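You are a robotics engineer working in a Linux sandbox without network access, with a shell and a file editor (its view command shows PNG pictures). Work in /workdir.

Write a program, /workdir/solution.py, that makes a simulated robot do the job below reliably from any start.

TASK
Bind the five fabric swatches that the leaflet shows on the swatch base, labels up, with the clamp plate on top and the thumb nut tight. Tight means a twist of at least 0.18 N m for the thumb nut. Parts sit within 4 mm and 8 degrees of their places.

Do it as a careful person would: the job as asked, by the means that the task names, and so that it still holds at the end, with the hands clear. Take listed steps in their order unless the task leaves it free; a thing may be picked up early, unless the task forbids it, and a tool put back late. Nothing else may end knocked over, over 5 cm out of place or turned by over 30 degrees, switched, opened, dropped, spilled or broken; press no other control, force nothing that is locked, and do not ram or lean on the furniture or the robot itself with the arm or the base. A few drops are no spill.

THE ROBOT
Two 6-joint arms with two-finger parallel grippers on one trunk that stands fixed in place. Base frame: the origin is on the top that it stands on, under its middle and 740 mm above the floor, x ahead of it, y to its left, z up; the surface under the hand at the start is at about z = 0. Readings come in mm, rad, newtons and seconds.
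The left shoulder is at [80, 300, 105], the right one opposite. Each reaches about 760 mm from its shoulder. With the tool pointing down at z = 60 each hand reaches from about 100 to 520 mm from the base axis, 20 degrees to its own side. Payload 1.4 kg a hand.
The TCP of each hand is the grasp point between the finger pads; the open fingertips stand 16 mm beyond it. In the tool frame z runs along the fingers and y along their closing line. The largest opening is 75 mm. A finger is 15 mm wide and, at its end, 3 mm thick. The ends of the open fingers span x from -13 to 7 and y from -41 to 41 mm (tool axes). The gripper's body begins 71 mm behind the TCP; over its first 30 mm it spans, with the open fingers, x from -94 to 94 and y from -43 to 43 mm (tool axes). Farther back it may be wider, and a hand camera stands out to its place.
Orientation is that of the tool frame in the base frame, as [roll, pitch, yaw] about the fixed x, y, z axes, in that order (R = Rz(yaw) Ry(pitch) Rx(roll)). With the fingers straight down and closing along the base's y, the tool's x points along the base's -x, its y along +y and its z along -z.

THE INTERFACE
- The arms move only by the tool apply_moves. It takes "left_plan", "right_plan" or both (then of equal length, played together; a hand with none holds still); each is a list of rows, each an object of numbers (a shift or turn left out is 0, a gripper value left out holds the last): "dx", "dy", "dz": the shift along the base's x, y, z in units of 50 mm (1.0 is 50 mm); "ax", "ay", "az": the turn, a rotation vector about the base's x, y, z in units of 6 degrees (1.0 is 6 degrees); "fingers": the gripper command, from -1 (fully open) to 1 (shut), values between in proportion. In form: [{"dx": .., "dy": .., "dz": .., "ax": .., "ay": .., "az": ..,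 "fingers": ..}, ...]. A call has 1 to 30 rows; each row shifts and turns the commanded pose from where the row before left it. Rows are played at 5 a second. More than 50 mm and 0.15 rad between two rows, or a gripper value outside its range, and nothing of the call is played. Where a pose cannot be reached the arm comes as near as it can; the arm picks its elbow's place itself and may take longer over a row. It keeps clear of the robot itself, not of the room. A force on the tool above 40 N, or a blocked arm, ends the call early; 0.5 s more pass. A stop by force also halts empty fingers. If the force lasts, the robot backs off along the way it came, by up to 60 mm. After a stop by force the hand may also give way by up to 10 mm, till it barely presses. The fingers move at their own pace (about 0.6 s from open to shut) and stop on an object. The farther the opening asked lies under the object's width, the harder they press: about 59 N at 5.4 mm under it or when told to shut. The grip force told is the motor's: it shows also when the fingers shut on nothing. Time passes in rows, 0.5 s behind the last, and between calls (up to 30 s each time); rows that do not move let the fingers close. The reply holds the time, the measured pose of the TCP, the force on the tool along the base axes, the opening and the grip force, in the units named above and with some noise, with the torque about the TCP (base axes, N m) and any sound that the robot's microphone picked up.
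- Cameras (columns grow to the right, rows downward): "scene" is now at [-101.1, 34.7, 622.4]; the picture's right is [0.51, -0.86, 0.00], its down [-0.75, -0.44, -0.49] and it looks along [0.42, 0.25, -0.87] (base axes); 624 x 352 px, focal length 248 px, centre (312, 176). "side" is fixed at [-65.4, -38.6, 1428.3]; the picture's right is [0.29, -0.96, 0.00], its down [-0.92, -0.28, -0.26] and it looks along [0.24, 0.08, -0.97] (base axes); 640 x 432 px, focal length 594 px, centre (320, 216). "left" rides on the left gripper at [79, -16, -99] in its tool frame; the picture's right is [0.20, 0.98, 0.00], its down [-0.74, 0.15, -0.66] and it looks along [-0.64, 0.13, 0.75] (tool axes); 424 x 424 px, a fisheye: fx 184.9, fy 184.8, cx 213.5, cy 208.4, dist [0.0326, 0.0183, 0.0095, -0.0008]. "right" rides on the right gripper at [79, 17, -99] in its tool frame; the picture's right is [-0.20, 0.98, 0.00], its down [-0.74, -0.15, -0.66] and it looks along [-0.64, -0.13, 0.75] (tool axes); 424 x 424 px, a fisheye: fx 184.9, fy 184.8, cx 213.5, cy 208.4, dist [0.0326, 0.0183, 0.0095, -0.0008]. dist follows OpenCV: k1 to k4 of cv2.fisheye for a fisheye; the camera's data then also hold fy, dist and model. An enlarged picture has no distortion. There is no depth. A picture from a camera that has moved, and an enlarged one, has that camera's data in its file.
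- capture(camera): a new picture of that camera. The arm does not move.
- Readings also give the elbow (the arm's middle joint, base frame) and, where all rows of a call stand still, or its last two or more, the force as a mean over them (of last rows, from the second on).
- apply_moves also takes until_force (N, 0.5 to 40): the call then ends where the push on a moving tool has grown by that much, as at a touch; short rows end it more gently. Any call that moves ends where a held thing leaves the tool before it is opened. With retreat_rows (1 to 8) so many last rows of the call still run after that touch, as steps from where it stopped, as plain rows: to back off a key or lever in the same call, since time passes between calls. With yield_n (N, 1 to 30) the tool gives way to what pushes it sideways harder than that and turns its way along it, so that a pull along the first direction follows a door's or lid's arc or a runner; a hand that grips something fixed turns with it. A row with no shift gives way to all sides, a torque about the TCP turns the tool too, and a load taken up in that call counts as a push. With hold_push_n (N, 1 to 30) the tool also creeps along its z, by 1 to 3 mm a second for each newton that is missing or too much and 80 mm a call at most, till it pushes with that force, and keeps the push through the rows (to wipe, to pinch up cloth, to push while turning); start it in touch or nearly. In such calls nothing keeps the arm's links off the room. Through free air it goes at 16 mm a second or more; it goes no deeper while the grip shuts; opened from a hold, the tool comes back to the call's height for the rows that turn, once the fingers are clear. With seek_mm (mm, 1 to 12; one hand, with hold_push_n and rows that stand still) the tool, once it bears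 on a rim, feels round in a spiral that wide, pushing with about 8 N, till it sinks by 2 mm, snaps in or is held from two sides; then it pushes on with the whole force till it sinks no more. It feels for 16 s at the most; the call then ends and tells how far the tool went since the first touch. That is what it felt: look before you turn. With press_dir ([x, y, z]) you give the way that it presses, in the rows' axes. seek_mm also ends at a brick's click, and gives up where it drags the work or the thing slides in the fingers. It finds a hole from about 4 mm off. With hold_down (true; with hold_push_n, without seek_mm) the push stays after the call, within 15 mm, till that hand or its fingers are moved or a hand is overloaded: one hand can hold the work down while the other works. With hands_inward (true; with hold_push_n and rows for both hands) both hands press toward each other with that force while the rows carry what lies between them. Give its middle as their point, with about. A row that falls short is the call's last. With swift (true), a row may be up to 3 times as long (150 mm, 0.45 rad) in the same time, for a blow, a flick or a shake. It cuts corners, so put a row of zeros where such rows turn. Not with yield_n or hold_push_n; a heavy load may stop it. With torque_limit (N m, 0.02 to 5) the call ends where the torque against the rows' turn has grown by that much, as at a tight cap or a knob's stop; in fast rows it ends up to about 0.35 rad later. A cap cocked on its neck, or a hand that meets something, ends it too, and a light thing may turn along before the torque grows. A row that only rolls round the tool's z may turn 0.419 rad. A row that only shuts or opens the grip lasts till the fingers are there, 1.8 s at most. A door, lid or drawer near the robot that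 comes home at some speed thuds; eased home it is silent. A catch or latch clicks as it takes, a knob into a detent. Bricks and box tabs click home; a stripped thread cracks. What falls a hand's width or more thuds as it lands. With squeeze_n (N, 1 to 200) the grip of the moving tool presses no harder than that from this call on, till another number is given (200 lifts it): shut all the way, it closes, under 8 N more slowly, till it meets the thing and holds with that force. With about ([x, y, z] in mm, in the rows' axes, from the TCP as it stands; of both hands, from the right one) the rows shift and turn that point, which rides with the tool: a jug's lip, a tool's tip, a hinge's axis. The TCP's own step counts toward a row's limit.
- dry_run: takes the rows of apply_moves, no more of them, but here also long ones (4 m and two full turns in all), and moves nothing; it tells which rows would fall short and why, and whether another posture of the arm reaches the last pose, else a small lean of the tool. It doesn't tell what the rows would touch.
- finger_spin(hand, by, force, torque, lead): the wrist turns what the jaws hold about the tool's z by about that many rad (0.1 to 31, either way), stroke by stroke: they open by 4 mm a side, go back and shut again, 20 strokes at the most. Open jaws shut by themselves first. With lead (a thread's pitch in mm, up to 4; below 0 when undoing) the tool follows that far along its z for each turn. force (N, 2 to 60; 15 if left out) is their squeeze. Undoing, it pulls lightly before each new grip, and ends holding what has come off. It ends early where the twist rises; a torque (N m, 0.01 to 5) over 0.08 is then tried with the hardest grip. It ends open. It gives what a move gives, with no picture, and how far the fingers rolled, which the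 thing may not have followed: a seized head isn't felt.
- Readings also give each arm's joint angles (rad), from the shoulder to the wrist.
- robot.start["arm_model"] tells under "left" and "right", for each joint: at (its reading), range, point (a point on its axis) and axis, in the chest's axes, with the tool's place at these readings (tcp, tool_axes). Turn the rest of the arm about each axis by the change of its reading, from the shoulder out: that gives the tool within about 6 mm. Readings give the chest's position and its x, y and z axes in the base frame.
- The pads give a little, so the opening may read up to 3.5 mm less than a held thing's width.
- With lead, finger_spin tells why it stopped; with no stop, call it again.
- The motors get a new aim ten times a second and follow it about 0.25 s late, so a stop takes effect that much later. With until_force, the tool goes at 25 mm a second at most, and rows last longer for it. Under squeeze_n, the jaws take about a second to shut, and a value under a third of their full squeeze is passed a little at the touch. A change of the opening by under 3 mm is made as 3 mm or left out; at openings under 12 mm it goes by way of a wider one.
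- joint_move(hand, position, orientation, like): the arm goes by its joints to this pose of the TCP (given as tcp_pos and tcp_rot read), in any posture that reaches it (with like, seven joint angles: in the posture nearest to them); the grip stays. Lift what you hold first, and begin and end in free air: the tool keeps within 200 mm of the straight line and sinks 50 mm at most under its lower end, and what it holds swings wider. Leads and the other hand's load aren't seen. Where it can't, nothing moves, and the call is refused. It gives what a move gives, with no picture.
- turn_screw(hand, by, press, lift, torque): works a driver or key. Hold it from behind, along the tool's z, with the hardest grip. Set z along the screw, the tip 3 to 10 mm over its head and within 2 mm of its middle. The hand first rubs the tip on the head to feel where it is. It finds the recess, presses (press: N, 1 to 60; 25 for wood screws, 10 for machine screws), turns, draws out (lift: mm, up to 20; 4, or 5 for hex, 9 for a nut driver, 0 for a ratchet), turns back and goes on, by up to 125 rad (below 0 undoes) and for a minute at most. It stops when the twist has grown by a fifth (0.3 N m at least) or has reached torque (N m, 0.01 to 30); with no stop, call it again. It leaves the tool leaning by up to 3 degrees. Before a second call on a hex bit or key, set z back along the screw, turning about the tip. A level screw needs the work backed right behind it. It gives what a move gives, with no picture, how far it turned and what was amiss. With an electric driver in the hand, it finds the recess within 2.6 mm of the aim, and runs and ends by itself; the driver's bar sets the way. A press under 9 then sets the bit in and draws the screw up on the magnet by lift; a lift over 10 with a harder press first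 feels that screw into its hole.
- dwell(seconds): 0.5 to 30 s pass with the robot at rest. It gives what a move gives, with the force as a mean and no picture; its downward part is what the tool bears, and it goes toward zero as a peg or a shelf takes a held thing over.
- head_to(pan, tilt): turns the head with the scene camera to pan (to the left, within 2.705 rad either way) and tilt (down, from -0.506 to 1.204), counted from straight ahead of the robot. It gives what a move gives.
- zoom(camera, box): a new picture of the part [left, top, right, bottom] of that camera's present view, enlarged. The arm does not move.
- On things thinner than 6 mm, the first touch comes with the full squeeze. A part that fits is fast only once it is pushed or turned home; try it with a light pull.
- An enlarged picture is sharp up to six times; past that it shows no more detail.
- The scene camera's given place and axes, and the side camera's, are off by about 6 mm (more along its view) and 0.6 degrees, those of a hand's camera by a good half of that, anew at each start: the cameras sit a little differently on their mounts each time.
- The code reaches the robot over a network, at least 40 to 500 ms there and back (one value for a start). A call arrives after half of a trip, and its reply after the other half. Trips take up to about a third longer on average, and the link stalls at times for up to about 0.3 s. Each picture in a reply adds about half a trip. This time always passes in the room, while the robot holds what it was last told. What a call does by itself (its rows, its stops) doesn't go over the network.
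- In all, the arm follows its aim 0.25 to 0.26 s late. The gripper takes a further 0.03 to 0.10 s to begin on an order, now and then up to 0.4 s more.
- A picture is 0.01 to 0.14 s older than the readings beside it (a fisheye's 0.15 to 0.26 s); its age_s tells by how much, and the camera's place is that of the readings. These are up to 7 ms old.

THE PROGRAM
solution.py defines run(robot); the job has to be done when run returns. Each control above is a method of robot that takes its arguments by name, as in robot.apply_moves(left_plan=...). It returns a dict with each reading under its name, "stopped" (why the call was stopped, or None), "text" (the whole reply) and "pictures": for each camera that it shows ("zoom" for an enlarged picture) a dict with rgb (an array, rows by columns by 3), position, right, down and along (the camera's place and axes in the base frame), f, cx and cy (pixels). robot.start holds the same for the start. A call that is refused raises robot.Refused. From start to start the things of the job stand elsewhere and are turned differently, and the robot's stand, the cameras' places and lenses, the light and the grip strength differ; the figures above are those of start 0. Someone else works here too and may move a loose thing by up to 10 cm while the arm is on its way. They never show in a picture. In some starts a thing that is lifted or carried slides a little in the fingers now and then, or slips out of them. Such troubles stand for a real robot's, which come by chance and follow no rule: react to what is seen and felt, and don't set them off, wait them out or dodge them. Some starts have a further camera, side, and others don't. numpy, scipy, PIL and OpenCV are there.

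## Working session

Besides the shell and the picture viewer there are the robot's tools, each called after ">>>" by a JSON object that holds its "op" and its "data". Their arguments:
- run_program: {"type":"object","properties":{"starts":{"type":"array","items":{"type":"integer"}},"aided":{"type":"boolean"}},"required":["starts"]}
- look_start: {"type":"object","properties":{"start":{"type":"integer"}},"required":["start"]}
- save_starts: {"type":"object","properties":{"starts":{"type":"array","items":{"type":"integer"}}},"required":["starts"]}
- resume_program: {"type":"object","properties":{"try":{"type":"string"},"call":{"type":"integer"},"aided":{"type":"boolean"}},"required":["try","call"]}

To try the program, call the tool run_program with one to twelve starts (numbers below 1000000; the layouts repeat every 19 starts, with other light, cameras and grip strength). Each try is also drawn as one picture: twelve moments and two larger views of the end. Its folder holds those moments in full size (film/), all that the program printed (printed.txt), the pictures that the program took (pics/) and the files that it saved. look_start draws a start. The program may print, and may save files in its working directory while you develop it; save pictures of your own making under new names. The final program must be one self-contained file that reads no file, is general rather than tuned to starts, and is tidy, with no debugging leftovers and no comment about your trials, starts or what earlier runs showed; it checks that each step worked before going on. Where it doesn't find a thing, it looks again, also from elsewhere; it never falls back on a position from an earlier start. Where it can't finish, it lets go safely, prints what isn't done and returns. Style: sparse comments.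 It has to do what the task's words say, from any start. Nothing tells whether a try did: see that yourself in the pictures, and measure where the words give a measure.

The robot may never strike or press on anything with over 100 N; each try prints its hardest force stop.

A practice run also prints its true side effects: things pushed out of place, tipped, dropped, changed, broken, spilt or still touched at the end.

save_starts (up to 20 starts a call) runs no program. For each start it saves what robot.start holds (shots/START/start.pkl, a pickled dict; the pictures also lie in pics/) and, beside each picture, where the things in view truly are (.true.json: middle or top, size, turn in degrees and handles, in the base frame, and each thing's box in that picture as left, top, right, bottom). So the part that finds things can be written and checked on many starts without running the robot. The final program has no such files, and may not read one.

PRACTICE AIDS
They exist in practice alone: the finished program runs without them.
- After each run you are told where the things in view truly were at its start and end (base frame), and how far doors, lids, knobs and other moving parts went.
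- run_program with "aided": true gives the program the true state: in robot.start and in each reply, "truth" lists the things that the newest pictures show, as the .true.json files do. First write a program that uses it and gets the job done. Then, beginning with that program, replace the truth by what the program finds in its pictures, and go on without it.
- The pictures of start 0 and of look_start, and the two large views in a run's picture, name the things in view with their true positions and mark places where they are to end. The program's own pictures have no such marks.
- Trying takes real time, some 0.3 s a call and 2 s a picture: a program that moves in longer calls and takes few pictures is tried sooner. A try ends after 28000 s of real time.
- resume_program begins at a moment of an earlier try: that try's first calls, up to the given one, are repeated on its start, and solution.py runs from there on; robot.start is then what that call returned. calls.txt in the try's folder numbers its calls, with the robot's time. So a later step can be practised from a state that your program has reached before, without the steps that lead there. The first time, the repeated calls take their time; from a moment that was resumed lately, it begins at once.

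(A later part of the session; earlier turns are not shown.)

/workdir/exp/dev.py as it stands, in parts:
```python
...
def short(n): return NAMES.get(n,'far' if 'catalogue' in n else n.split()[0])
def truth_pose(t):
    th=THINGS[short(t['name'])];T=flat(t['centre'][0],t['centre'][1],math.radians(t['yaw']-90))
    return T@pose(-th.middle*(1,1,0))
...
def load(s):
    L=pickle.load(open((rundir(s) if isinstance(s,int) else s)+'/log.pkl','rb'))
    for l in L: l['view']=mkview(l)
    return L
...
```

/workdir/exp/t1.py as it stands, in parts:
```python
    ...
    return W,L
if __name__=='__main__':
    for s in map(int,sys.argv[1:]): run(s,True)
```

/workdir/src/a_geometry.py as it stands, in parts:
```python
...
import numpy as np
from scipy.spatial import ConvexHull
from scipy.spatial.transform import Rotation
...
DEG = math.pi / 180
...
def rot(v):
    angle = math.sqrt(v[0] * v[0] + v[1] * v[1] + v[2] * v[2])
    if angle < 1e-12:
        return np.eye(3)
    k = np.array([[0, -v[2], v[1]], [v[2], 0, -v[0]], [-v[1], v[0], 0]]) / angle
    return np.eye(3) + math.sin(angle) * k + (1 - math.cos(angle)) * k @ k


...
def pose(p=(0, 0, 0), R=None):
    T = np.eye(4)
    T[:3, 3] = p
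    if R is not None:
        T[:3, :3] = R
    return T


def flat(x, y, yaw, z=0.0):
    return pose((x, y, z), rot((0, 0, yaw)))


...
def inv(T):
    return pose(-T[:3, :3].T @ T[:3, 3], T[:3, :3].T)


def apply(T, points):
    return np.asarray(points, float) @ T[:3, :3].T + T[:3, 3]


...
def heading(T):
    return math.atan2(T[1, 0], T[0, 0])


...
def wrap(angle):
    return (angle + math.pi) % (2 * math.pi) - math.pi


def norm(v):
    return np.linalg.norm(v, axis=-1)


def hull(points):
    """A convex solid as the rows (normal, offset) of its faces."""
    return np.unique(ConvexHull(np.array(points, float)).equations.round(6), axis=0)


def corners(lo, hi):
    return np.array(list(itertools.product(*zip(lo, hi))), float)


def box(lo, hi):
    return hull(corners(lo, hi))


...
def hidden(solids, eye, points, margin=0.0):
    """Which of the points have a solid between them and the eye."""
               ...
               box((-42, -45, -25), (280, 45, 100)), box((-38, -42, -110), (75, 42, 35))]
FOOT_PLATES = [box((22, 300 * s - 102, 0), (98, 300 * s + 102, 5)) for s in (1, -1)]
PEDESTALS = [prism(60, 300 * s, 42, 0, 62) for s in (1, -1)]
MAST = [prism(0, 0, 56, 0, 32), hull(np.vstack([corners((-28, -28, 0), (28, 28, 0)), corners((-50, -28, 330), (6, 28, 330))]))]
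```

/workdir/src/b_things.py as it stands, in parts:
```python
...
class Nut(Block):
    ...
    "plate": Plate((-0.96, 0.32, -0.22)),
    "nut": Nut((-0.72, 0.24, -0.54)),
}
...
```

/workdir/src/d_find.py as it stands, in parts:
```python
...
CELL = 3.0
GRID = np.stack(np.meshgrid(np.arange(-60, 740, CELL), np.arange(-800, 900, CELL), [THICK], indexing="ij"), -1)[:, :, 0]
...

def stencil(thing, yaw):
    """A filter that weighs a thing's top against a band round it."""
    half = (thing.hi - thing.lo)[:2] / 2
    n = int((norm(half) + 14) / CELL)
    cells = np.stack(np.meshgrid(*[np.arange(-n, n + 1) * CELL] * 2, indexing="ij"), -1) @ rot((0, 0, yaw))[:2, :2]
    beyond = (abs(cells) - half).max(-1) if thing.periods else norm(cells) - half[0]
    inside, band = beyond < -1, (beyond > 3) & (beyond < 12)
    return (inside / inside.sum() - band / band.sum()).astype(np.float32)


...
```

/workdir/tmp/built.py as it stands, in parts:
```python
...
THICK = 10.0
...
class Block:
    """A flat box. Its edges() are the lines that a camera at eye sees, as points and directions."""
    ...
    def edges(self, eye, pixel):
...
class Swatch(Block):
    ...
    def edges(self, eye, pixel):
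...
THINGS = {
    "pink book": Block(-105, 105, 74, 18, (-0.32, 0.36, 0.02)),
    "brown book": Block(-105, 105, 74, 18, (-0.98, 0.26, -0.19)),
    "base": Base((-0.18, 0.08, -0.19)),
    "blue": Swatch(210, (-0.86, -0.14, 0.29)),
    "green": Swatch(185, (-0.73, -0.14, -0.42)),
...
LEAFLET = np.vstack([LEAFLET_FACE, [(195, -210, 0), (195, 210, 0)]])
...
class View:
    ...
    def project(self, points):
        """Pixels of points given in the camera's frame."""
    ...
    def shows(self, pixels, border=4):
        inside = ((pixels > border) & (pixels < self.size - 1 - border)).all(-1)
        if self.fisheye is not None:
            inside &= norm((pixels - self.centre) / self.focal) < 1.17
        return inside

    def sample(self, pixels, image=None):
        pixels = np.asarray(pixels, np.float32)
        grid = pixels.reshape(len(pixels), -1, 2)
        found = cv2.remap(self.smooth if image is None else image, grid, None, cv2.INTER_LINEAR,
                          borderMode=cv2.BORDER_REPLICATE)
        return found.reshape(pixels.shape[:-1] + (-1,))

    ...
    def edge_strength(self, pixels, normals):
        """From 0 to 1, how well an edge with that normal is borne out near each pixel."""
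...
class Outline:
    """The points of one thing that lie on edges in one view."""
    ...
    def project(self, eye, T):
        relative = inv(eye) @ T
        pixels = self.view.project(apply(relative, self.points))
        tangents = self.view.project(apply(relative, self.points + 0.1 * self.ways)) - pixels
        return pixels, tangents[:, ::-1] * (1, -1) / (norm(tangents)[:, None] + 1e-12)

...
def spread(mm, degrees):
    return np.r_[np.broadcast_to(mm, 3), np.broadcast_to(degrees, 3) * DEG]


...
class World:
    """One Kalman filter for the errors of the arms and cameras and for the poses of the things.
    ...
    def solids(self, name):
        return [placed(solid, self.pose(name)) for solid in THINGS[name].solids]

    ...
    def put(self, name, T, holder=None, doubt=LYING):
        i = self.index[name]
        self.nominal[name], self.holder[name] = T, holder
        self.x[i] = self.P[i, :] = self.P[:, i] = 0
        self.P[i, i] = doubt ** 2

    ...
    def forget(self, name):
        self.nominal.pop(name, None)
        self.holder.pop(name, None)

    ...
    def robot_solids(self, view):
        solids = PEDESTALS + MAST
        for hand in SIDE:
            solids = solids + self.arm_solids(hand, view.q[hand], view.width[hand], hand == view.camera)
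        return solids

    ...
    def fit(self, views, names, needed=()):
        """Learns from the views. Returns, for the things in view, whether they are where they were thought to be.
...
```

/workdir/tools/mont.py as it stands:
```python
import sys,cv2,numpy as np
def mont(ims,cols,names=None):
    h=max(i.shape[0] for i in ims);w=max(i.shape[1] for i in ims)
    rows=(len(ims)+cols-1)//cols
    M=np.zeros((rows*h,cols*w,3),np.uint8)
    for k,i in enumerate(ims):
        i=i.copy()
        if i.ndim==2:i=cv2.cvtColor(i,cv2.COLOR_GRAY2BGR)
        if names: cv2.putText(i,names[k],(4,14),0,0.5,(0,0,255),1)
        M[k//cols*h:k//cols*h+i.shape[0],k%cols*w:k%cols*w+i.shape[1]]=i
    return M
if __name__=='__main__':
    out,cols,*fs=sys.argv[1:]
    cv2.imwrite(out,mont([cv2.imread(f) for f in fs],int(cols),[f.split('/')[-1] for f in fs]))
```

View /workdir/tmp/a.png

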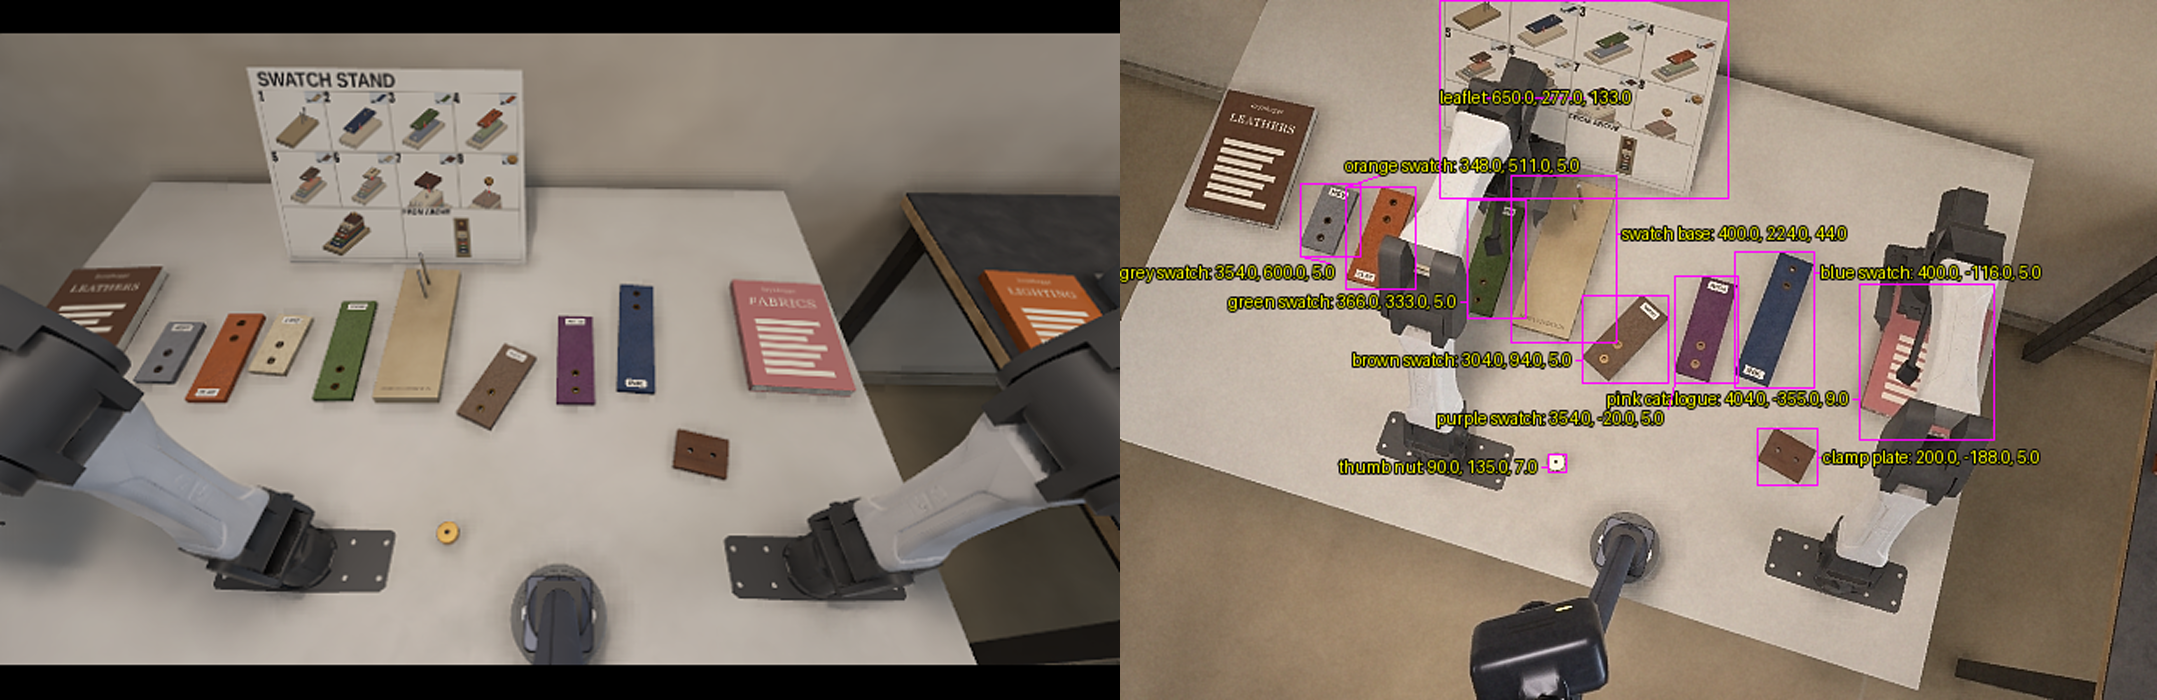

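```bash
cd /workdir; python3 - <<'E'
p='src/a_geometry.py';s=open(p).read()
s=s.replace("corners((-50, -28, 330), (6, 28, 330))","corners((-150, -28, 400), (-90, 28, 400))")
s=s.replace("FOOT_PLATES = [box((22, 300 * s - 102, 0), (98, 300 * s + 102, 5))","FOOT_PLATES = [box((22, 300 * s - 102, 0), (98, 300 * s + 102, 11))")
open(p,'w').write(s)
p='src/d_find.py';s=open(p).read()
i=s.index('def stencil');
s=s[:i]+'''def stencils(thing, yaw):
    """Filters that take the mean over a thing's top and over a band round it."""
    half = (thing.hi - thing.lo)[:2] / 2
    n = int((norm(half) + 14) / CELL)
    cells = np.stack(np.meshgrid(*[np.arange(-n, n + 1) * CELL] * 2, indexing="ij"), -1) @ rot((0, 0, yaw))[:2, :2]
    beyond = (abs(cells) - half).max(-1) if thing.periods else norm(cells) - half[0]
    return [np.float32(part / part.sum()) for part in (beyond < -1, (beyond > 3) & (beyond < 12))]


class TopView:
    """The table's colours as seen from above, gathered from views that share one eye."""

    def __init__(self, world, views):
        self.world, self.views = world, views
        self.eye = world.eye(views[0])[:3, 3]
        rgb, self.seen = np.zeros(GRID.shape, np.float32), np.zeros(GRID.shape[:2], bool)
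        for view in views:
            pixels = view.project(apply(inv(world.eye(view)), GRID))
            seen = view.shows(pixels, 1) & (norm(GRID - self.eye) < 2.4 * view.focal[0])
            rgb[seen] = view.sample(pixels)[seen]
            self.seen |= seen
        self.cover(world.robot_solids(views[0]) + FOOT_PLATES)
        if world.leaflet is not None:
            self.cover([hull(apply(world.leaflet, LEAFLET))])
        colours = np.log(rgb + 8) @ np.array([[1 / 3, 1, 0], [1 / 3, -1, -1], [1 / 3, 0, 1]], np.float32)
        table = colours[self.seen & (abs(GRID[..., 0] - 330) < 280) & (abs(GRID[..., 1]) < 520)]
        if len(table) < 500:
            self.seen[:] = False
            table = colours[0]
        self.colours = colours - np.median(table[table[:, 0] >= np.percentile(table[:, 0], 45)], 0)

    def cover(self, solids):
        seen, behind = self.seen[::2, ::2], np.zeros_like(self.seen[::2, ::2])
        behind[seen] = hidden(solids, self.eye, GRID[::2, ::2][seen], 1.0)
        self.seen &= ~behind.repeat(2, 0).repeat(2, 1)[:len(GRID), :GRID.shape[1]]

    def likeness(self, thing):
        """For each cell, from -0.5 to 0.5, how much it looks like the thing and how much like the table."""
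        def closeness(colour):
            off = self.colours - np.float32(colour)
            off[..., 0] /= np.where(off[..., 0] < 0, 0.45, 0.2)
            off[..., 1:] /= 0.04 + 0.13 * norm(colour[1:])
            return np.exp(-0.5 * (off ** 2).sum(-1))

        own, table = closeness(thing.colour), closeness((0, 0, 0))
        return [np.float32((part / (own + table + 0.02) - 0.5) * self.seen) for part in (own, table)]

    def candidates(self, thing, least):
        """Places and headings of the thing's middle, best first."""
        maps = self.likeness(thing)
        rows, columns = np.nonzero(cv2.blur(maps[0], (5, 5)) > 0.15)
        if not len(rows):
            return
        part = np.s_[max(rows.min() - 30, 0):rows.max() + 30, max(columns.min() - 30, 0):columns.max() + 30]
        yaws = np.arange(0, 180, 4) * DEG if thing.periods else [0.0]
        merits = np.stack([sum(cv2.filter2D(image[part], -1, stencil, borderType=cv2.BORDER_CONSTANT)
                               for image, stencil in zip(maps, stencils(thing, yaw))) for yaw in yaws], -1)
        for _ in range(3):
            i, j, k = np.unravel_index(merits.argmax(), merits.shape)
            if merits[i, j, k] < least:
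                return
            spot = GRID[part][i, j]
            self.merit = merits[i, j, k]
            yield spot + (self.eye - spot) * (thing.hi[2] - THICK) / (self.eye[2] - THICK), yaws[k]
            merits[norm(GRID[part] - spot) < 30] = 0

    def detail(self, name):
        """How well a thing's holes, label or posts show where they should be."""
        thing, T, total = THINGS[name], self.world.pose(name), 0
        for view in self.views:
            eye = self.world.eye(view)
            local = apply(inv(T), eye[:3, 3])
            outline = Outline(view, name, thing.edges(local, 0.6)[len(Block.edges(thing, local, 0.6)):])
            pixels, normals = outline.project(eye, T)
            total += (view.edge_strength(pixels, normals) * view.shows(pixels)).sum()
        return total

    def confirm(self, name, spot, yaw):
        """Puts the thing into the world, the right way round, if its edges bear it out."""
        world, thing, found = self.world, THINGS[name], []
        before = world.x, world.P
        for turn in (0, math.pi)[:1 + (thing.periods == 1)]:
            world.x, world.P = before[0].copy(), before[1].copy()
            T = flat(spot[0], spot[1], yaw + turn) @ pose(-thing.middle * (1, 1, 0))
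            world.put(name, T)
            if world.fit(self.views, [name], [name]).get(name):
                found.append((self.detail(name) if thing.periods == 1 else 0, T, world.x, world.P))
        if not found:
            world.x, world.P = before
            world.forget(name)
            return False
        _, world.nominal[name], world.x, world.P = max(found, key=lambda entry: entry[0])
        self.cover(world.solids(name))
        return True

    def find(self, least=0.6):
        """Looks for all things whose place is not known."""
        self.cover([solid for name in self.world.holder for solid in self.world.solids(name)])
        for name, thing in THINGS.items():
            if name not in self.world.holder:
                any(self.confirm(name, *candidate) for candidate in self.candidates(thing, least))
'''
open(p,'w').write(s)
E
cat > exp/t10.py <<'E'
from dev import *
def err(W,n,t):
    A=W.pose(n);B=truth_pose(t);th=THINGS[n];d=norm((apply(A,th.middle)-apply(B,th.middle))[:2]);a=wrap(heading(A)-heading(B))
    if th.periods==2: a=wrap(2*a)/2
    if th.periods==0: a=0
    return d,a/DEG
if __name__=='__main__':
  for s in eval(sys.argv[1]):
    L=load(s);W=World();W.q=L[0]['view'].q
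    T={t['name']:t for l in L[::-1] for t in l['truth']}
    for l in L: T.update({t['name']:t for t in l['truth']})
    T={short(n):t for n,t in T.items()}
    t=T['leaflet'];W.leaflet=flat(*t['centre'][:2],math.radians(t['yaw']+90))@pose((-96,0,0))
    for l in L:
        if l['tag']=='tips0': W.fit([l['view']],[l['cam']])
    t0=time.time();tiles=[l['view'] for l in L if l['tag']=='tile'];TopView(W,tiles).find();out=[[n for n in THINGS if n not in W.holder]]
    for l in L:
        if l['tag'] in('v0','v1','v3','v4') and not(s in(33,35) and l['tag']=='v1'):
            W.fit([l['view']],THINGS);TopView(W,[l['view']]).find()
    E={n:err(W,n,t) for n,t in T.items() if n in W.holder}
    print(s,'t %.1f'%(time.time()-t0),'miss',out,[n for n in THINGS if n not in W.holder],'max %.1f'%max(e[0] for e in E.values()),{n:np.round(e,1) for n,e in E.items() if e[0]>14 or abs(e[1])>3},flush=True)
E
cd exp; OMP_NUM_THREADS=1 python3 t10.py 'range(19,38,2)' & OMP_NUM_THREADS=1 python3 t10.py 'range(20,38,2)'; wait
```

```text
20 t 11.1 miss [['pink book', 'brown book', 'grey']] ['pink book', 'brown book', 'grey'] max 14.9 {'orange': array([14.9, -0.6]), 'cream': array([14.4, -0.5])}
19 t 13.1 miss [['pink book', 'brown book', 'cream', 'grey', 'nut']] ['pink book', 'brown book', 'cream', 'grey', 'nut'] max 9.5 {}
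22 t 10.0 miss [['pink book', 'brown book', 'grey']] ['pink book', 'brown book', 'grey'] max 6.2 {}
21 t 10.0 miss [['pink book', 'brown book', 'grey']] ['pink book', 'brown book', 'grey'] max 8.6 {}
24 t 10.7 miss [['pink book', 'brown book', 'cream', 'grey']] ['pink book', 'brown book', 'grey'] max 9.8 {}
23 t 10.6 miss [['pink book', 'brown book', 'grey']] ['pink book', 'brown book', 'grey'] max 18.6 {'base': array([14.4,  0.7]), 'blue': array([14.4,  0.6]), 'green': array([17.3,  0.3]), 'orange': array([18.6,  0.6]), 'brown': array([15.3,  0.8]), 'cream': array([17.5, -0.2]), 'nut': array([15.2,  0. ]), 'purple': array([14.1,  0.4])}
26 t 9.6 miss [['pink book', 'brown book', 'grey']] ['pink book', 'brown book', 'grey'] max 9.1 {}
25 t 11.7 miss [['pink book', 'brown book', 'orange', 'cream', 'grey']] ['pink book', 'brown book', 'cream', 'grey'] max 9.1 {}
28 t 9.5 miss [['pink book', 'brown book', 'grey', 'nut']] ['pink book', 'brown book', 'grey'] max 4.3 {}
27 t 11.9 miss [['pink book', 'brown book', 'cream', 'grey']] ['pink book', 'brown book', 'cream', 'grey'] max 6.2 {}
30 t 11.1 miss [['pink book', 'brown book', 'cream', 'grey']] ['pink book', 'brown book', 'cream', 'grey'] max 7.3 {}
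29 t 10.5 miss [['pink book', 'brown book', 'cream', 'grey']] ['pink book', 'brown book', 'grey'] max 7.4 {}
32 t 11.5 miss [['pink book', 'brown book', 'cream', 'grey']] ['pink book', 'brown book', 'cream', 'grey'] max 8.1 {}
31 t 10.6 miss [['pink book', 'brown book', 'grey']] ['pink book', 'brown book', 'grey'] max 12.7 {}
34 t 11.1 miss [['pink book', 'brown book', 'cream', 'grey']] ['pink book', 'brown book'] max 17.2 {'base': array([14.8, -0.8]), 'blue': array([15.3, -0.5]), 'green': array([14.4, -0.3]), 'orange': array([17.2, -0. ]), 'cream': array([14.4, -0.6]), 'plate': array([17. , -0.1]), 'grey': array([16.2, -0.7]), 'purple': array([14.6, -0.5])}
33 t 9.8 miss [['pink book', 'brown book', 'grey']] ['pink book', 'brown book', 'grey'] max 7.4 {}
36 t 9.0 miss [['pink book', 'brown book', 'grey', 'nut']] ['pink book', 'brown book', 'grey'] max 8.0 {}
35 t 9.4 miss [['pink book', 'brown book', 'blue', 'grey']] ['pink book', 'brown book', 'grey'] max 10.0 {}
37 t 10.3 miss [['pink book', 'brown book', 'grey']] ['pink book', 'brown book'] max 19.9 {'base': array([14.5,  0.6]), 'green': array([17.2,  0.2]), 'orange': array([18.2, -0.2]), 'brown': array([14.9, -0.1]), 'cream': array([18.1,  0.7]), 'plate': array([15.7,  0.8]), 'grey': array([19.9,  0.3]), 'purple': array([14.2,  0.5])}
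```

```bash
cd /workdir/exp; cat > t13.py <<'E'
from dev import *
import os
if not os.path.exists('/workdir/tmp/tv.pkl') or len(sys.argv)>1:
    D=[]
    for s in range(19,38):
        L=load(s);W=World();W.q=L[0]['view'].q
        T={t['name']:t for l in L[::-1] for t in l['truth']}
        for l in L: T.update({t['name']:t for t in l['truth']})
        T={short(n):t for n,t in T.items()}
        t=T['leaflet'];W.leaflet=flat(*t['centre'][:2],math.radians(t['yaw']+90))@pose((-96,0,0))
        for n,t in T.items():
            if n in THINGS: W.put(n,truth_pose(t),None,spread((1,1,.02),(.02,.02,.5)))
        for l in L:
            if l['tag']=='tips0': W.fit([l['view']],[l['cam']])
        for vs in [[l['view'] for l in L if l['tag']=='tile']]+[[l['view']] for l in L if l['tag'] in('v0','v1','v3') and not(s in(33,35) and l['tag']=='v1')]:
            W.fit(vs,THINGS);tv=TopView(W,vs);seen=tv.seen.copy();masks={}
            for n in W.holder:
                tv.seen=seen.copy();tv.cover(W.solids(n));masks[n]=np.packbits(seen&~tv.seen)
            D.append((s,vs[0].camera,tv.eye,np.float16(tv.colours*seen[...,None]),seen,masks,{n:W.pose(n) for n in W.holder}))
    pickle.dump(D,open('/workdir/tmp/tv.pkl','wb'))
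D=pickle.load(open('/workdir/tmp/tv.pkl','rb'));R={}
for s,cam,eye,col,seen,masks,P in D[::1]:
    tv=TopView.__new__(TopView);tv.eye=eye;tv.colours=np.float32(col);tv.seen=seen.copy()
    for n,th in THINGS.items():
        if n not in P: continue
        pts=apply(P[n],np.random.uniform(th.lo,th.hi,(100,3)));ij=np.clip(((pts[:,:2]-GRID[0,0,:2])/CELL).round().astype(int),0,np.array(seen.shape)-1);vis=seen[ij[:,0],ij[:,1]].mean()
        true=0;false=0
        for spot,yaw in tv.candidates(th,0.25):
            d=norm(spot[:2]-apply(P[n],th.middle)[:2])
            if d<10 and (th.periods==0 or abs(wrap(2*(yaw-heading(P[n]))))<.25): true=max(true,tv.merit)
            elif d>100 or vis>.9: false=max(false,tv.merit)
        r=R.setdefault((n,cam=='scene'),([],[]))
        if vis>.9: r[0].append(true)
        r[1].append(false)
        tv.seen&=~np.unpackbits(masks[n])[:seen.size].reshape(seen.shape).astype(bool)
for k in sorted(R): print('%-22s'%(k,),len(R[k][0]),'true',np.sort(R[k][0])[:5],'med %.2f'%np.median(R[k][0] or [0]),'false',np.sort(R[k][1])[-4:])
E
time OMP_NUM_THREADS=1 python3 t13.py
```

```text
('base', False)        20 true [0.   0.   0.49 0.59 0.61] med 0.70 false [0.62 0.63 0.66 0.66]
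('base', True)         19 true [0.73 0.79 0.79 0.81 0.82] med 0.83 false [0.73 0.73 0.73 0.73]
('blue', False)        17 true [0.78 0.79 0.8  0.81 0.81] med 0.84 false [0.7  0.7  0.7  0.74]
('blue', True)         18 true [0.8  0.85 0.86 0.86 0.87] med 0.88 false [0.73 0.73 0.74 0.75]
('brown', False)       22 true [0.62 0.64 0.65 0.66 0.66] med 0.76 false [0.57 0.58 0.59 0.6 ]
('brown', True)        19 true [0.81 0.81 0.82 0.85 0.86] med 0.87 false [0.63 0.63 0.65 0.65]
('brown book', False)  4 true [0.28 0.29 0.29 0.34] med 0.29 false [0.36 0.36 0.36 0.36]
('brown book', True)   4 true [0.36 0.53 0.57 0.59] med 0.55 false [0.3  0.38 0.4  0.45]
('cream', False)       38 true [0.   0.   0.45 0.46 0.46] med 0.57 false [0.47 0.49 0.5  0.51]
('cream', True)        18 true [0.53 0.55 0.57 0.57 0.6 ] med 0.62 false [0.47 0.48 0.48 0.49]
('green', False)       32 true [0.63 0.65 0.68 0.7  0.7 ] med 0.82 false [0.65 0.66 0.66 0.67]
('green', True)        19 true [0.79 0.84 0.86 0.86 0.87] med 0.88 false [0.69 0.69 0.71 0.72]
('grey', False)        35 true [0.   0.26 0.31 0.35 0.37] med 0.51 false [0.35 0.35 0.36 0.36]
('grey', True)         10 true [0.45 0.47 0.49 0.5  0.51] med 0.53 false [0.34 0.35 0.35 0.39]
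('nut', False)         34 true [0. 0. 0. 0. 0.] med 0.81 false [0.32 0.33 0.33 0.34]
('nut', True)          16 true [0.   0.65 0.8  0.81 0.84] med 0.89 false [0.28 0.28 0.28 0.28]
('orange', False)      25 true [0.58 0.58 0.61 0.65 0.67] med 0.75 false [0.56 0.62 0.63 0.63]
('orange', True)       16 true [0.73 0.74 0.75 0.78 0.79] med 0.81 false [0.64 0.65 0.65 0.68]
('pink book', False)   13 true [0.   0.   0.39 0.4  0.4 ] med 0.42 false [0.39 0.39 0.42 0.45]
('pink book', True)    16 true [0.   0.   0.39 0.42 0.43] med 0.47 false [0.41 0.41 0.41 0.42]
('plate', False)       29 true [0.48 0.74 0.75 0.75 0.78] med 0.89 false [0.59 0.62 0.63 0.64]
('plate', True)        19 true [0.84 0.85 0.86 0.86 0.88] med 0.91 false [0.56 0.57 0.58 0.58]
('purple', False)      35 true [0.53 0.53 0.56 0.57 0.66] med 0.81 false [0.61 0.61 0.61 0.61]
('purple', True)       19 true [0.86 0.86 0.86 0.86 0.86] med 0.87 false [0.64 0.64 0.64 0.64]
real	5m4.400s
user	4m58.548s
sys	0m0.736s
```

```bash
cd /workdir; python3 - <<'E'
p='src/d_find.py';s=open(p).read()
i=s.index('    def likeness');j=s.index('    def candidates')
s=s[:i]+'''    def likeness(self, thing):
        """Where it looks like the thing, and where like the table: 0.5 for yes, -0.5 for no, 0 for unseen."""
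        def unlike(colour):
            off = self.colours - np.float32(colour)
            off[..., 0] /= np.where(off[..., 0] < 0, 0.45, 0.2)
            off[..., 1:] /= 0.04 + 0.13 * norm(colour[1:])
            return (off ** 2).sum(-1)

        own, table = unlike(thing.colour), unlike((0, 0, 0))
        maps = (own < np.minimum(table, 9), table < np.minimum(own, 9))
        return [np.float32((cv2.morphologyEx(np.uint8(image & self.seen), cv2.MORPH_CLOSE, np.ones((size, size))) - 0.5) * self.seen)
                for image, size in zip(maps, (7, 1))]

'''+s[j:]
s=s.replace("merits[norm(GRID[part] - spot) < 30] = 0","merits[norm(GRID[part] - spot) < 0.4 * norm(thing.hi - thing.lo)] = 0")
s=s.replace("np.arange(0, 180, 4) * DEG","np.arange(0, 180, 5) * DEG")
open(p,'w').write(s)
E
cd exp; sed -i 's/for s,cam,eye,col,seen,masks,P in D\[::1\]:/for s,cam,eye,col,seen,masks,P in D[int(os.environ.get("K",0))::2]:/; s/        if vis>.9: r\[0\].append(true)/        if vis>.9: r[0].append(true)\n        if vis>.9 and true<.5: print(s,cam,n,"%.2f"%true,end="; ")/' t13.py;  (K=0 OMP_NUM_THREADS=1 python3 t13.py > /tmp/k0 &  K=1 OMP_NUM_THREADS=1 python3 t13.py > /tmp/k1; wait); cat /tmp/k0 /tmp/k1
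```

```text
21 scene pink book 0.00; 21 right pink book 0.00; 22 left cream 0.00; 22 left grey 0.41; 23 right base 0.00; 24 left grey 0.00; 28 left grey 0.00; 31 right nut 0.00; 35 right pink book 0.00; ('base', False)        12 true [0.   0.54 0.61 0.7  0.72] med 0.74 false [0.52 0.53 0.53 0.54]
('base', True)         10 true [0.76 0.85 0.87 0.87 0.89] med 0.90 false [0.48 0.48 0.56 0.58]
('blue', False)        8 true [0.8  0.91 0.94 0.94 0.96] med 0.95 false [0.46 0.47 0.48 0.53]
('blue', True)         9 true [0.96 0.97 0.98 0.98 0.98] med 0.98 false [0.47 0.47 0.48 0.48]
('brown', False)       11 true [0.79 0.82 0.85 0.88 0.9 ] med 0.93 false [0.63 0.68 0.68 0.84]
('brown', True)        10 true [0.94 0.98 0.99 0.99 1.  ] med 1.00 false [0.6  0.62 0.63 0.65]
('brown book', False)  1 true [0.66] med 0.66 false [0.57 0.58 0.59 0.59]
('brown book', True)   1 true [0.92] med 0.92 false [0.48 0.48 0.49 0.49]
('cream', False)       14 true [0.   0.63 0.74 0.74 0.79] med 0.84 false [0.83 0.86 0.87 0.91]
('cream', True)        10 true [0.83 0.86 0.89 0.91 0.91] med 0.91 false [0.91 0.91 0.94 0.94]
('green', False)       17 true [0.76 0.76 0.82 0.82 0.84] med 0.96 false [0.44 0.44 0.45 0.46]
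('green', True)        10 true [0.9  0.95 0.96 0.96 0.98] med 0.98 false [0.46 0.47 0.48 0.48]
('grey', False)        17 true [0.   0.   0.41 0.72 0.76] med 0.89 false [0.57 0.77 0.82 0.93]
('grey', True)         4 true [0.95 0.97 1.   1.  ] med 0.98 false [0.53 0.58 0.8  0.8 ]
('nut', False)         18 true [0.   0.66 0.69 0.82 0.88] med 0.94 false [0.62 0.64 0.64 0.72]
('nut', True)          9 true [0.89 0.9  0.95 0.95 0.96] med 0.96 false [0.58 0.61 0.61 0.61]
('orange', False)      13 true [0.76 0.83 0.84 0.89 0.89] med 0.90 false [0.44 0.44 0.45 0.5 ]
('orange', True)       8 true [0.82 0.85 0.9  0.91 0.92] med 0.91 false [0.44 0.45 0.45 0.48]
('pink book', False)   11 true [0.   0.   0.66 0.67 0.68] med 0.69 false [0.37 0.48 0.53 0.63]
('pink book', True)    9 true [0.   0.71 0.72 0.74 0.74] med 0.74 false [0.39 0.58 0.66 0.85]
('plate', False)       14 true [0.83 0.94 0.95 0.95 0.96] med 0.97 false [0.81 0.81 0.82 0.82]
('plate', True)        10 true [0.92 0.96 0.98 0.98 0.99] med 0.99 false [0.82 0.82 0.83 0.83]
('purple', False)      14 true [0.69 0.75 0.86 0.88 0.9 ] med 0.93 false [0.45 0.45 0.45 0.45]
('purple', True)       10 true [1. 1. 1. 1. 1.] med 1.00 false [0.47 0.47 0.47 0.47]
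19 left grey 0.00; 20 right nut 0.00; 22 right nut 0.00; 23 left grey 0.00; 28 right pink book 0.00; 30 right nut 0.00; 32 right nut 0.00; 33 left base 0.00; 33 left cream 0.00; 36 right nut 0.00; 37 left brown book 0.42; ('base', False)        11 true [0.   0.64 0.72 0.75 0.76] med 0.78 false [0.49 0.51 0.52 0.64]
('base', True)         9 true [0.82 0.87 0.89 0.9  0.9 ] med 0.90 false [0.46 0.48 0.52 0.61]
('blue', False)        12 true [0.82 0.88 0.88 0.91 0.91] med 0.92 false [0.47 0.49 0.49 0.56]
('blue', True)         9 true [0.93 0.96 0.97 0.97 0.99] med 0.99 false [0.49 0.5  0.51 0.52]
('brown', False)       10 true [0.82 0.82 0.88 0.88 0.89] med 0.89 false [0.64 0.76 0.78 0.84]
('brown', True)        9 true [0.95 0.95 0.99 0.99 0.99] med 0.99 false [0.58 0.6  0.6  0.62]
('brown book', False)  3 true [0.42 0.63 0.67] med 0.63 false [0.56 0.56 0.57 0.59]
('brown book', True)   3 true [0.65 0.85 0.97] med 0.85 false [0.45 0.45 0.46 0.48]
('cream', False)       22 true [0.   0.62 0.7  0.72 0.76] med 0.83 false [0.84 0.88 0.88 0.89]
('cream', True)        8 true [0.93 0.94 0.94 0.94 0.96] med 0.95 false [0.91 0.92 0.92 0.93]
('green', False)       15 true [0.73 0.74 0.82 0.86 0.89] med 0.93 false [0.45 0.45 0.47 0.5 ]
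('green', True)        9 true [0.96 0.97 0.98 0.98 0.99] med 0.99 false [0.46 0.46 0.47 0.47]
('grey', False)        18 true [0.   0.   0.77 0.89 0.89] med 0.92 false [0.53 0.6  0.82 0.88]
('grey', True)         6 true [0.97 0.97 0.98 1.   1.  ] med 0.99 false [0.42 0.63 0.66 0.78]
('nut', False)         17 true [0. 0. 0. 0. 0.] med 0.89 false [0.62 0.64 0.64 0.73]
('nut', True)          7 true [0.93 0.96 0.96 0.97 0.98] med 0.97 false [0.61 0.61 0.62 0.62]
('orange', False)      13 true [0.74 0.75 0.77 0.83 0.84] med 0.89 false [0.42 0.42 0.42 0.43]
('orange', True)       9 true [0.79 0.84 0.92 0.94 0.95] med 0.95 false [0.45 0.45 0.48 0.48]
('pink book', False)   5 true [0.   0.72 0.72 0.73 0.74] med 0.72 false [0.43 0.43 0.44 0.6 ]
('pink book', True)    6 true [0.68 0.69 0.73 0.75 0.75] med 0.74 false [0.3  0.31 0.36 0.58]
('plate', False)       14 true [0.71 0.91 0.92 0.94 0.95] med 0.97 false [0.81 0.82 0.82 0.84]
('plate', True)        9 true [0.9  0.9  0.92 0.94 0.95] med 0.95 false [0.82 0.82 0.82 0.82]
('purple', False)      18 true [0.69 0.73 0.82 0.83 0.86] med 0.92 false [0.45 0.45 0.45 0.45]
('purple', True)       9 true [1. 1. 1. 1. 1.] med 1.00 false [0.47 0.47 0.47 0.47]
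```

```bash
cd /workdir/exp; cat > t14.py <<'E'
from dev import *
D=pickle.load(open('/workdir/tmp/tv.pkl','rb'));ims=[];names=[]
Mi=np.linalg.inv(np.array([[1 / 3, 1, 0], [1 / 3, -1, -1], [1 / 3, 0, 1]]))
for s,cam,eye,col,seen,masks,P in D:
    n='nut'
    if n not in P: continue
    i,j=((P[n][:2,3]-GRID[0,0,:2])/CELL).round().astype(int)
    if not seen[i,j] or cam=='scene' and s>22: continue
    c=np.float32(col[i-12:i+13,j-12:j+13]);im=(np.clip(np.exp(c@Mi)*170,0,255)).astype(np.uint8)[::-1,::-1,::-1]
    ims.append(cv2.resize(im,None,fx=6,fy=6,interpolation=cv2.INTER_NEAREST));names.append('%d%s'%(s,cam[0]));print(names[-1],np.median(c[10:15,10:15].reshape(-1,3),0),end=' ')
cv2.imwrite('/workdir/tmp/a.png',mont(ims,10,names))
E
OMP_NUM_THREADS=1 python3 t14.py
```

```text
19s [-0.14  0.14 -0.46] 19l [-0.06  0.1  -0.4 ] 20s [-0.8   0.25 -0.56] 20r [-0.02 -0.01 -0.26] 20r [-0.37  0.2  -0.49] 20r [-0.45  0.21 -0.49] 21s [-0.83  0.24 -0.56] 21r [-0.13  0.11 -0.38] 21r [-0.07  0.11 -0.42] 22s [-0.74  0.3  -0.62] 22r [-0.72  0.29 -0.58] 23l [-0.42  0.21 -0.48] 23r [-0.64  0.22 -0.52] 24r [ 0.22 -0.02 -0.06] 24l [-0.49  0.22 -0.48] 24r [-0.42  0.22 -0.5 ] 24r [-0.72  0.24 -0.52] 25r [-0.68  0.27 -0.6 ] 25l [-0.74  0.25 -0.59] 25r [-0.66  0.26 -0.58] 26r [-0.71  0.26 -0.55] 26r [-0.83  0.28 -0.58] 27r [-0.52  0.22 -0.5 ] 27r [-0.67  0.22 -0.49] 28r [-0.76  0.23 -0.53] 29r [-0.72  0.25 -0.55] 30r [ 0.21 -0.05  0.07] 30l [-0.67  0.23 -0.51] 30r [-0.61  0.23 -0.51] 30r [-0.79  0.24 -0.53] 31l [-0.02  0.03 -0.18] 31r [ 0.11 -0.04 -0.06] 32l [-0.3   0.18 -0.49] 32r [ 0.14 -0.01  0.02] 33r [-0.39  0.19 -0.49] 33r [-0.51  0.23 -0.52] 34r [ 0.04  0.   -0.08] 35r [-0.68  0.23 -0.51] 35r [-0.82  0.26 -0.59] 36r [ 0.    0.06 -0.28] 36r [-0.02  0.06 -0.24] 37r [-0.38  0.21 -0.51] 37l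 [-0.72  0.24 -0.54] 37r [-0.8   0.25 -0.56] 37r [-0.75  0.26 -0.56] 
```

View /workdir/tmp/a.png

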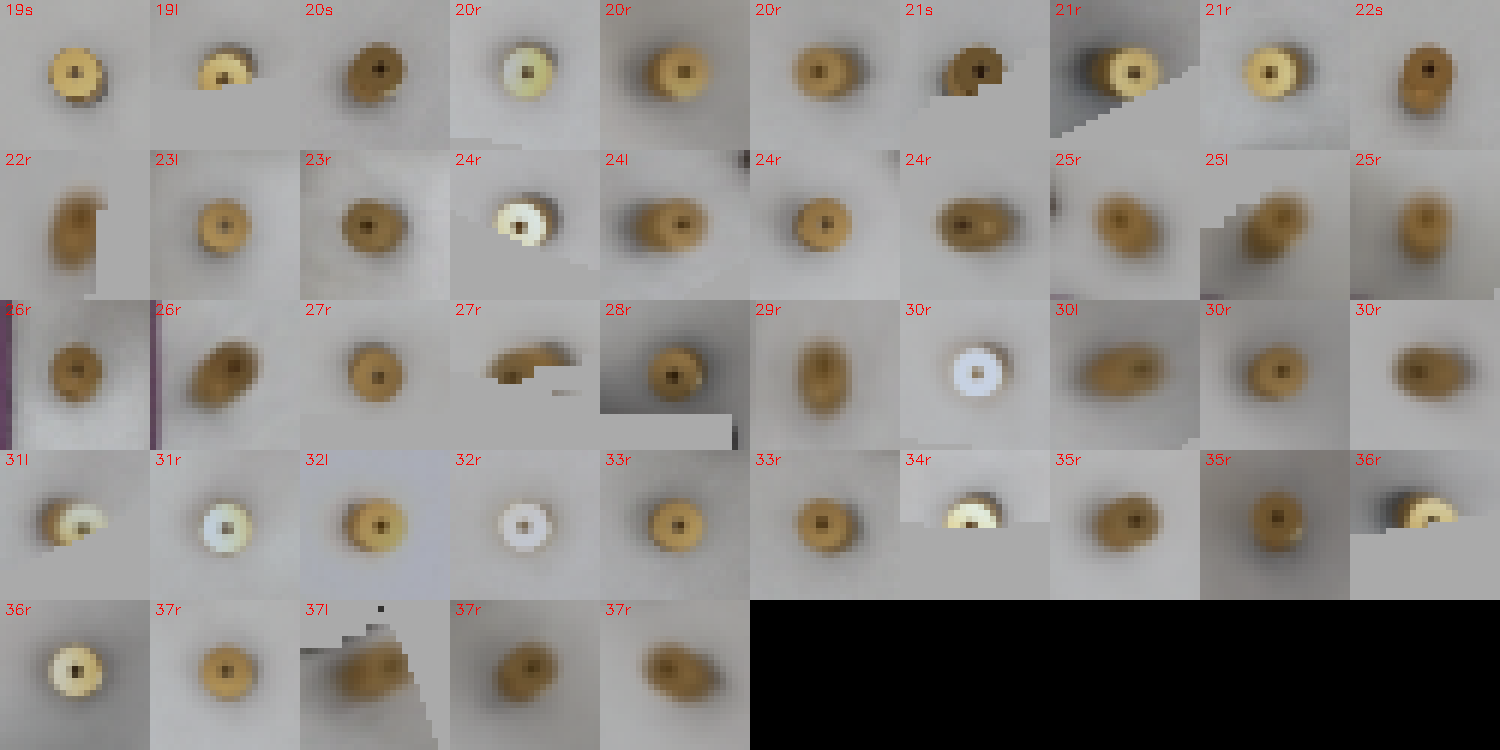

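```bash
cd /workdir; python3 - <<'E'
p='src/d_find.py';s=open(p).read()
i=s.index('        maps = (own <');j=s.index('    def candidates')
s=s[:i]+'''        like = cv2.medianBlur(np.uint8((own < np.minimum(table, 9)) & self.seen), 3)
        like = binary_fill_holes(cv2.morphologyEx(like, cv2.MORPH_CLOSE, np.ones((5, 5))))
        return [np.float32((image - 0.5) * self.seen) for image in (like, (table < 9) & ~like)]

'''+s[j:]
s=s.replace("least=0.6","least=0.62")
open(p,'w').write(s)
p='src/a_geometry.py';s=open(p).read()
s=s.replace("from scipy.spatial import ConvexHull","from scipy.ndimage import binary_fill_holes\nfrom scipy.spatial import ConvexHull")
open(p,'w').write(s)
p='src/b_things.py';s=open(p).read()
s=s.replace("Nut((-0.72, 0.24, -0.54))","Nut((-0.45, 0.2, -0.48))")
open(p,'w').write(s)
E
cd exp; (K=0 OMP_NUM_THREADS=1 python3 t13.py > /tmp/k0 &  K=1 OMP_NUM_THREADS=1 python3 t13.py > /tmp/k1; wait); cat /tmp/k0 /tmp/k1 | grep -E "cream|grey|book|nut|base"; OMP_NUM_THREADS=1 python3 t10.py 'range(19,38,2)' & OMP_NUM_THREADS=1 python3 t10.py 'range(20,38,2)'; wait
```

```text
21 scene pink book 0.00; 22 left cream 0.00; 22 left grey 0.00; 23 right base 0.00; 24 left grey 0.00; 28 left grey 0.00; 31 right nut 0.00; 35 right plate 0.00; 35 right pink book 0.00; ('base', False)        10 true [0.   0.54 0.59 0.7  0.71] med 0.72 false [0.5  0.52 0.52 0.53]
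('base', True)         10 true [0.77 0.86 0.86 0.87 0.89] med 0.90 false [0.46 0.48 0.56 0.56]
('brown book', False)  2 true [0.66 0.68] med 0.67 false [0.56 0.57 0.58 0.59]
('brown book', True)   1 true [0.91] med 0.91 false [0.46 0.46 0.48 0.48]
('cream', False)       13 true [0.   0.61 0.68 0.72 0.73] med 0.80 false [0.81 0.82 0.84 0.85]
('cream', True)        10 true [0.84 0.86 0.9  0.9  0.91] med 0.91 false [0.85 0.85 0.86 0.86]
('grey', False)        17 true [0.   0.   0.   0.71 0.72] med 0.89 false [0.55 0.77 0.79 0.94]
('grey', True)         4 true [0.95 0.97 1.   1.  ] med 0.98 false [0.41 0.42 0.49 0.51]
('nut', False)         18 true [0.   0.78 0.82 0.88 0.88] med 0.96 false [0.5  0.5  0.55 0.56]
('nut', True)          9 true [0.89 0.92 0.95 0.97 0.98] med 0.98 false [0.52 0.52 0.52 0.52]
('pink book', False)   9 true [0.   0.6  0.66 0.67 0.67] med 0.67 false [0.3  0.31 0.37 0.63]
('pink book', True)    9 true [0.   0.71 0.72 0.74 0.74] med 0.74 false [0.27 0.27 0.51 0.65]
19 left grey 0.00; 20 right nut 0.00; 23 left grey 0.00; 28 right pink book 0.00; 30 right nut 0.00; 32 right nut 0.00; 33 left cream 0.00; 36 right base 0.00; 36 right nut 0.46; ('base', False)        11 true [0.   0.72 0.73 0.75 0.76] med 0.78 false [0.48 0.49 0.5  0.56]
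('base', True)         9 true [0.82 0.87 0.88 0.89 0.9 ] med 0.90 false [0.45 0.46 0.48 0.62]
('brown book', False)  2 true [0.63 0.67] med 0.65 false [0.55 0.56 0.57 0.58]
('brown book', True)   1 true [0.94] med 0.94 false [0.39 0.41 0.42 0.45]
('cream', False)       22 true [0.   0.56 0.61 0.69 0.7 ] med 0.80 false [0.81 0.82 0.84 0.87]
('cream', True)        8 true [0.93 0.94 0.94 0.95 0.96] med 0.95 false [0.86 0.86 0.88 0.89]
('grey', False)        18 true [0.   0.   0.75 0.88 0.88] med 0.90 false [0.5  0.6  0.81 0.82]
('grey', True)         6 true [0.91 0.94 0.98 1.   1.  ] med 0.99 false [0.41 0.41 0.44 0.44]
('nut', False)         16 true [0.   0.   0.   0.46 0.76] med 0.91 false [0.49 0.5  0.51 0.52]
('nut', True)          7 true [0.93 0.96 0.98 0.98 0.99] med 0.98 false [0.54 0.54 0.55 0.55]
('pink book', False)   5 true [0.   0.71 0.72 0.73 0.73] med 0.72 false [0.31 0.34 0.6  0.68]
('pink book', True)    6 true [0.68 0.68 0.73 0.75 0.75] med 0.74 false [0.   0.   0.27 0.28]
20 t 8.6 miss [['brown book']] ['brown book'] max 16.6 {'base': array([14. , -0.3]), 'green': array([14. , -0.9]), 'orange': array([15.2, -0.5]), 'cream': array([14.7, -0.5]), 'grey': array([16.6, -0.6])}
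19 t 8.7 miss [['brown book', 'grey']] ['brown book'] max 11.5 {}
22 t 8.3 miss [['brown book']] ['brown book'] max 5.9 {}
21 t 8.4 miss [['brown book']] ['brown book'] max 7.3 {}
24 t 8.6 miss [['brown book', 'grey']] ['brown book'] max 8.4 {}
23 t 8.5 miss [['brown book', 'grey']] ['brown book'] max 20.4 {'base': array([14.9,  0.8]), 'blue': array([14.7,  0.8]), 'green': array([17.7,  0.3]), 'orange': array([19.4,  0.8]), 'brown': array([15.8,  0.7]), 'cream': array([18.3, -0.1]), 'nut': array([15.9,  0. ]), 'grey': array([20.4,  0.5]), 'purple': array([14.6,  0.6])}
26 t 8.4 miss [['brown book']] ['brown book'] max 10.4 {}
25 t 8.8 miss [['brown book', 'orange', 'grey']] ['brown book'] max 9.4 {}
28 t 7.7 miss [['pink book', 'nut']] ['pink book'] max 4.8 {}
27 t 8.3 miss [['brown book', 'grey']] [] max 15.5 {'brown book': array([15.5, -0.1])}
30 t 7.7 miss [['brown book']] [] max 12.2 {}
29 t 8.0 miss [['brown book']] [] max 7.4 {}
32 t 7.9 miss [['brown book']] [] max 11.1 {}
31 t 8.6 miss [['brown book']] ['brown book'] max 13.3 {}
34 t 8.5 miss [['brown book']] ['brown book'] max 456.6 {'base': array([15.9, -1.2]), 'blue': array([14.3, -0.9]), 'green': array([16. , -0.7]), 'orange': array([20.5, -0.5]), 'cream': array([456.6, -15.1]), 'plate': array([17. , -0.8]), 'grey': array([18.2, -1. ]), 'pink book': array([14.1, -0.9])}
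33 t 7.9 miss [['brown book']] [] max 10.3 {}
36 t 6.4 miss [['nut']] [] max 7.9 {}
35 t 7.6 miss [['pink book', 'blue']] [] max 9.7 {}
37 t 8.4 miss [['brown book', 'grey']] [] max 21.0 {'base': array([14.2,  0.6]), 'blue': array([14.1,  0.5]), 'green': array([16.7,  0.2]), 'orange': array([17.5, -0.2]), 'brown': array([14.7, -0.1]), 'cream': array([17.6,  0.7]), 'plate': array([14.9,  0.8]), 'grey': array([18.8,  0.3]), 'brown book': array([21. ,  0.3])}
```

```bash
cd /workdir/exp; cat > t15.py <<'E'
from dev import *
D=pickle.load(open('/workdir/tmp/tv.pkl','rb'));ims=[];names=[]
Mi=np.linalg.inv(np.array([[1 / 3, 1, 0], [1 / 3, -1, -1], [1 / 3, 0, 1]]))
for s,cam,eye,col,seen,masks,P in D[::3]:
    tv=TopView.__new__(TopView);tv.eye=eye;tv.colours=np.float32(col);tv.seen=seen.copy()
    for n,th in THINGS.items():
        if n not in P: continue
        if n in('cream','grey'):
          for spot,yaw in tv.candidates(th,0.6):
            d=norm(spot[:2]-apply(P[n],th.middle)[:2])
            if d>15:
                i,j=((spot[:2]-GRID[0,0,:2])/CELL).round().astype(int)
                im=(np.clip(np.exp(np.float32(col)@Mi)*190,0,255)*tv.seen[...,None]).astype(np.uint8)[:,:,::-1].copy()
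                lk=cv2.cvtColor(((tv.likeness(th)[0]+.5)*255).astype(np.uint8),cv2.COLOR_GRAY2BGR)
                ims.append(cv2.resize(np.hstack([cv2.getRectSubPix(x,(70,70),(int(j),int(i))) for x in (im,lk)]),None,fx=2.4,fy=2.4));names.append('%d%s %s %.2f'%(s,cam[0],n,tv.merit))
        tv.seen&=~np.unpackbits(masks[n])[:seen.size].reshape(seen.shape).astype(bool)
ims=ims[:25];ims+=[ims[0]*0]*(-len(ims)%5)
for im,n in zip(ims,names): cv2.putText(im,n,(2,14),0,.5,(0,0,255),1)
cv2.imwrite('/workdir/tmp/a.png',np.vstack([np.hstack(ims[k:k+5]) for k in range(0,len(ims),5)]))
E
OMP_NUM_THREADS=1 python3 t15.py
```

```text
(no output)
```

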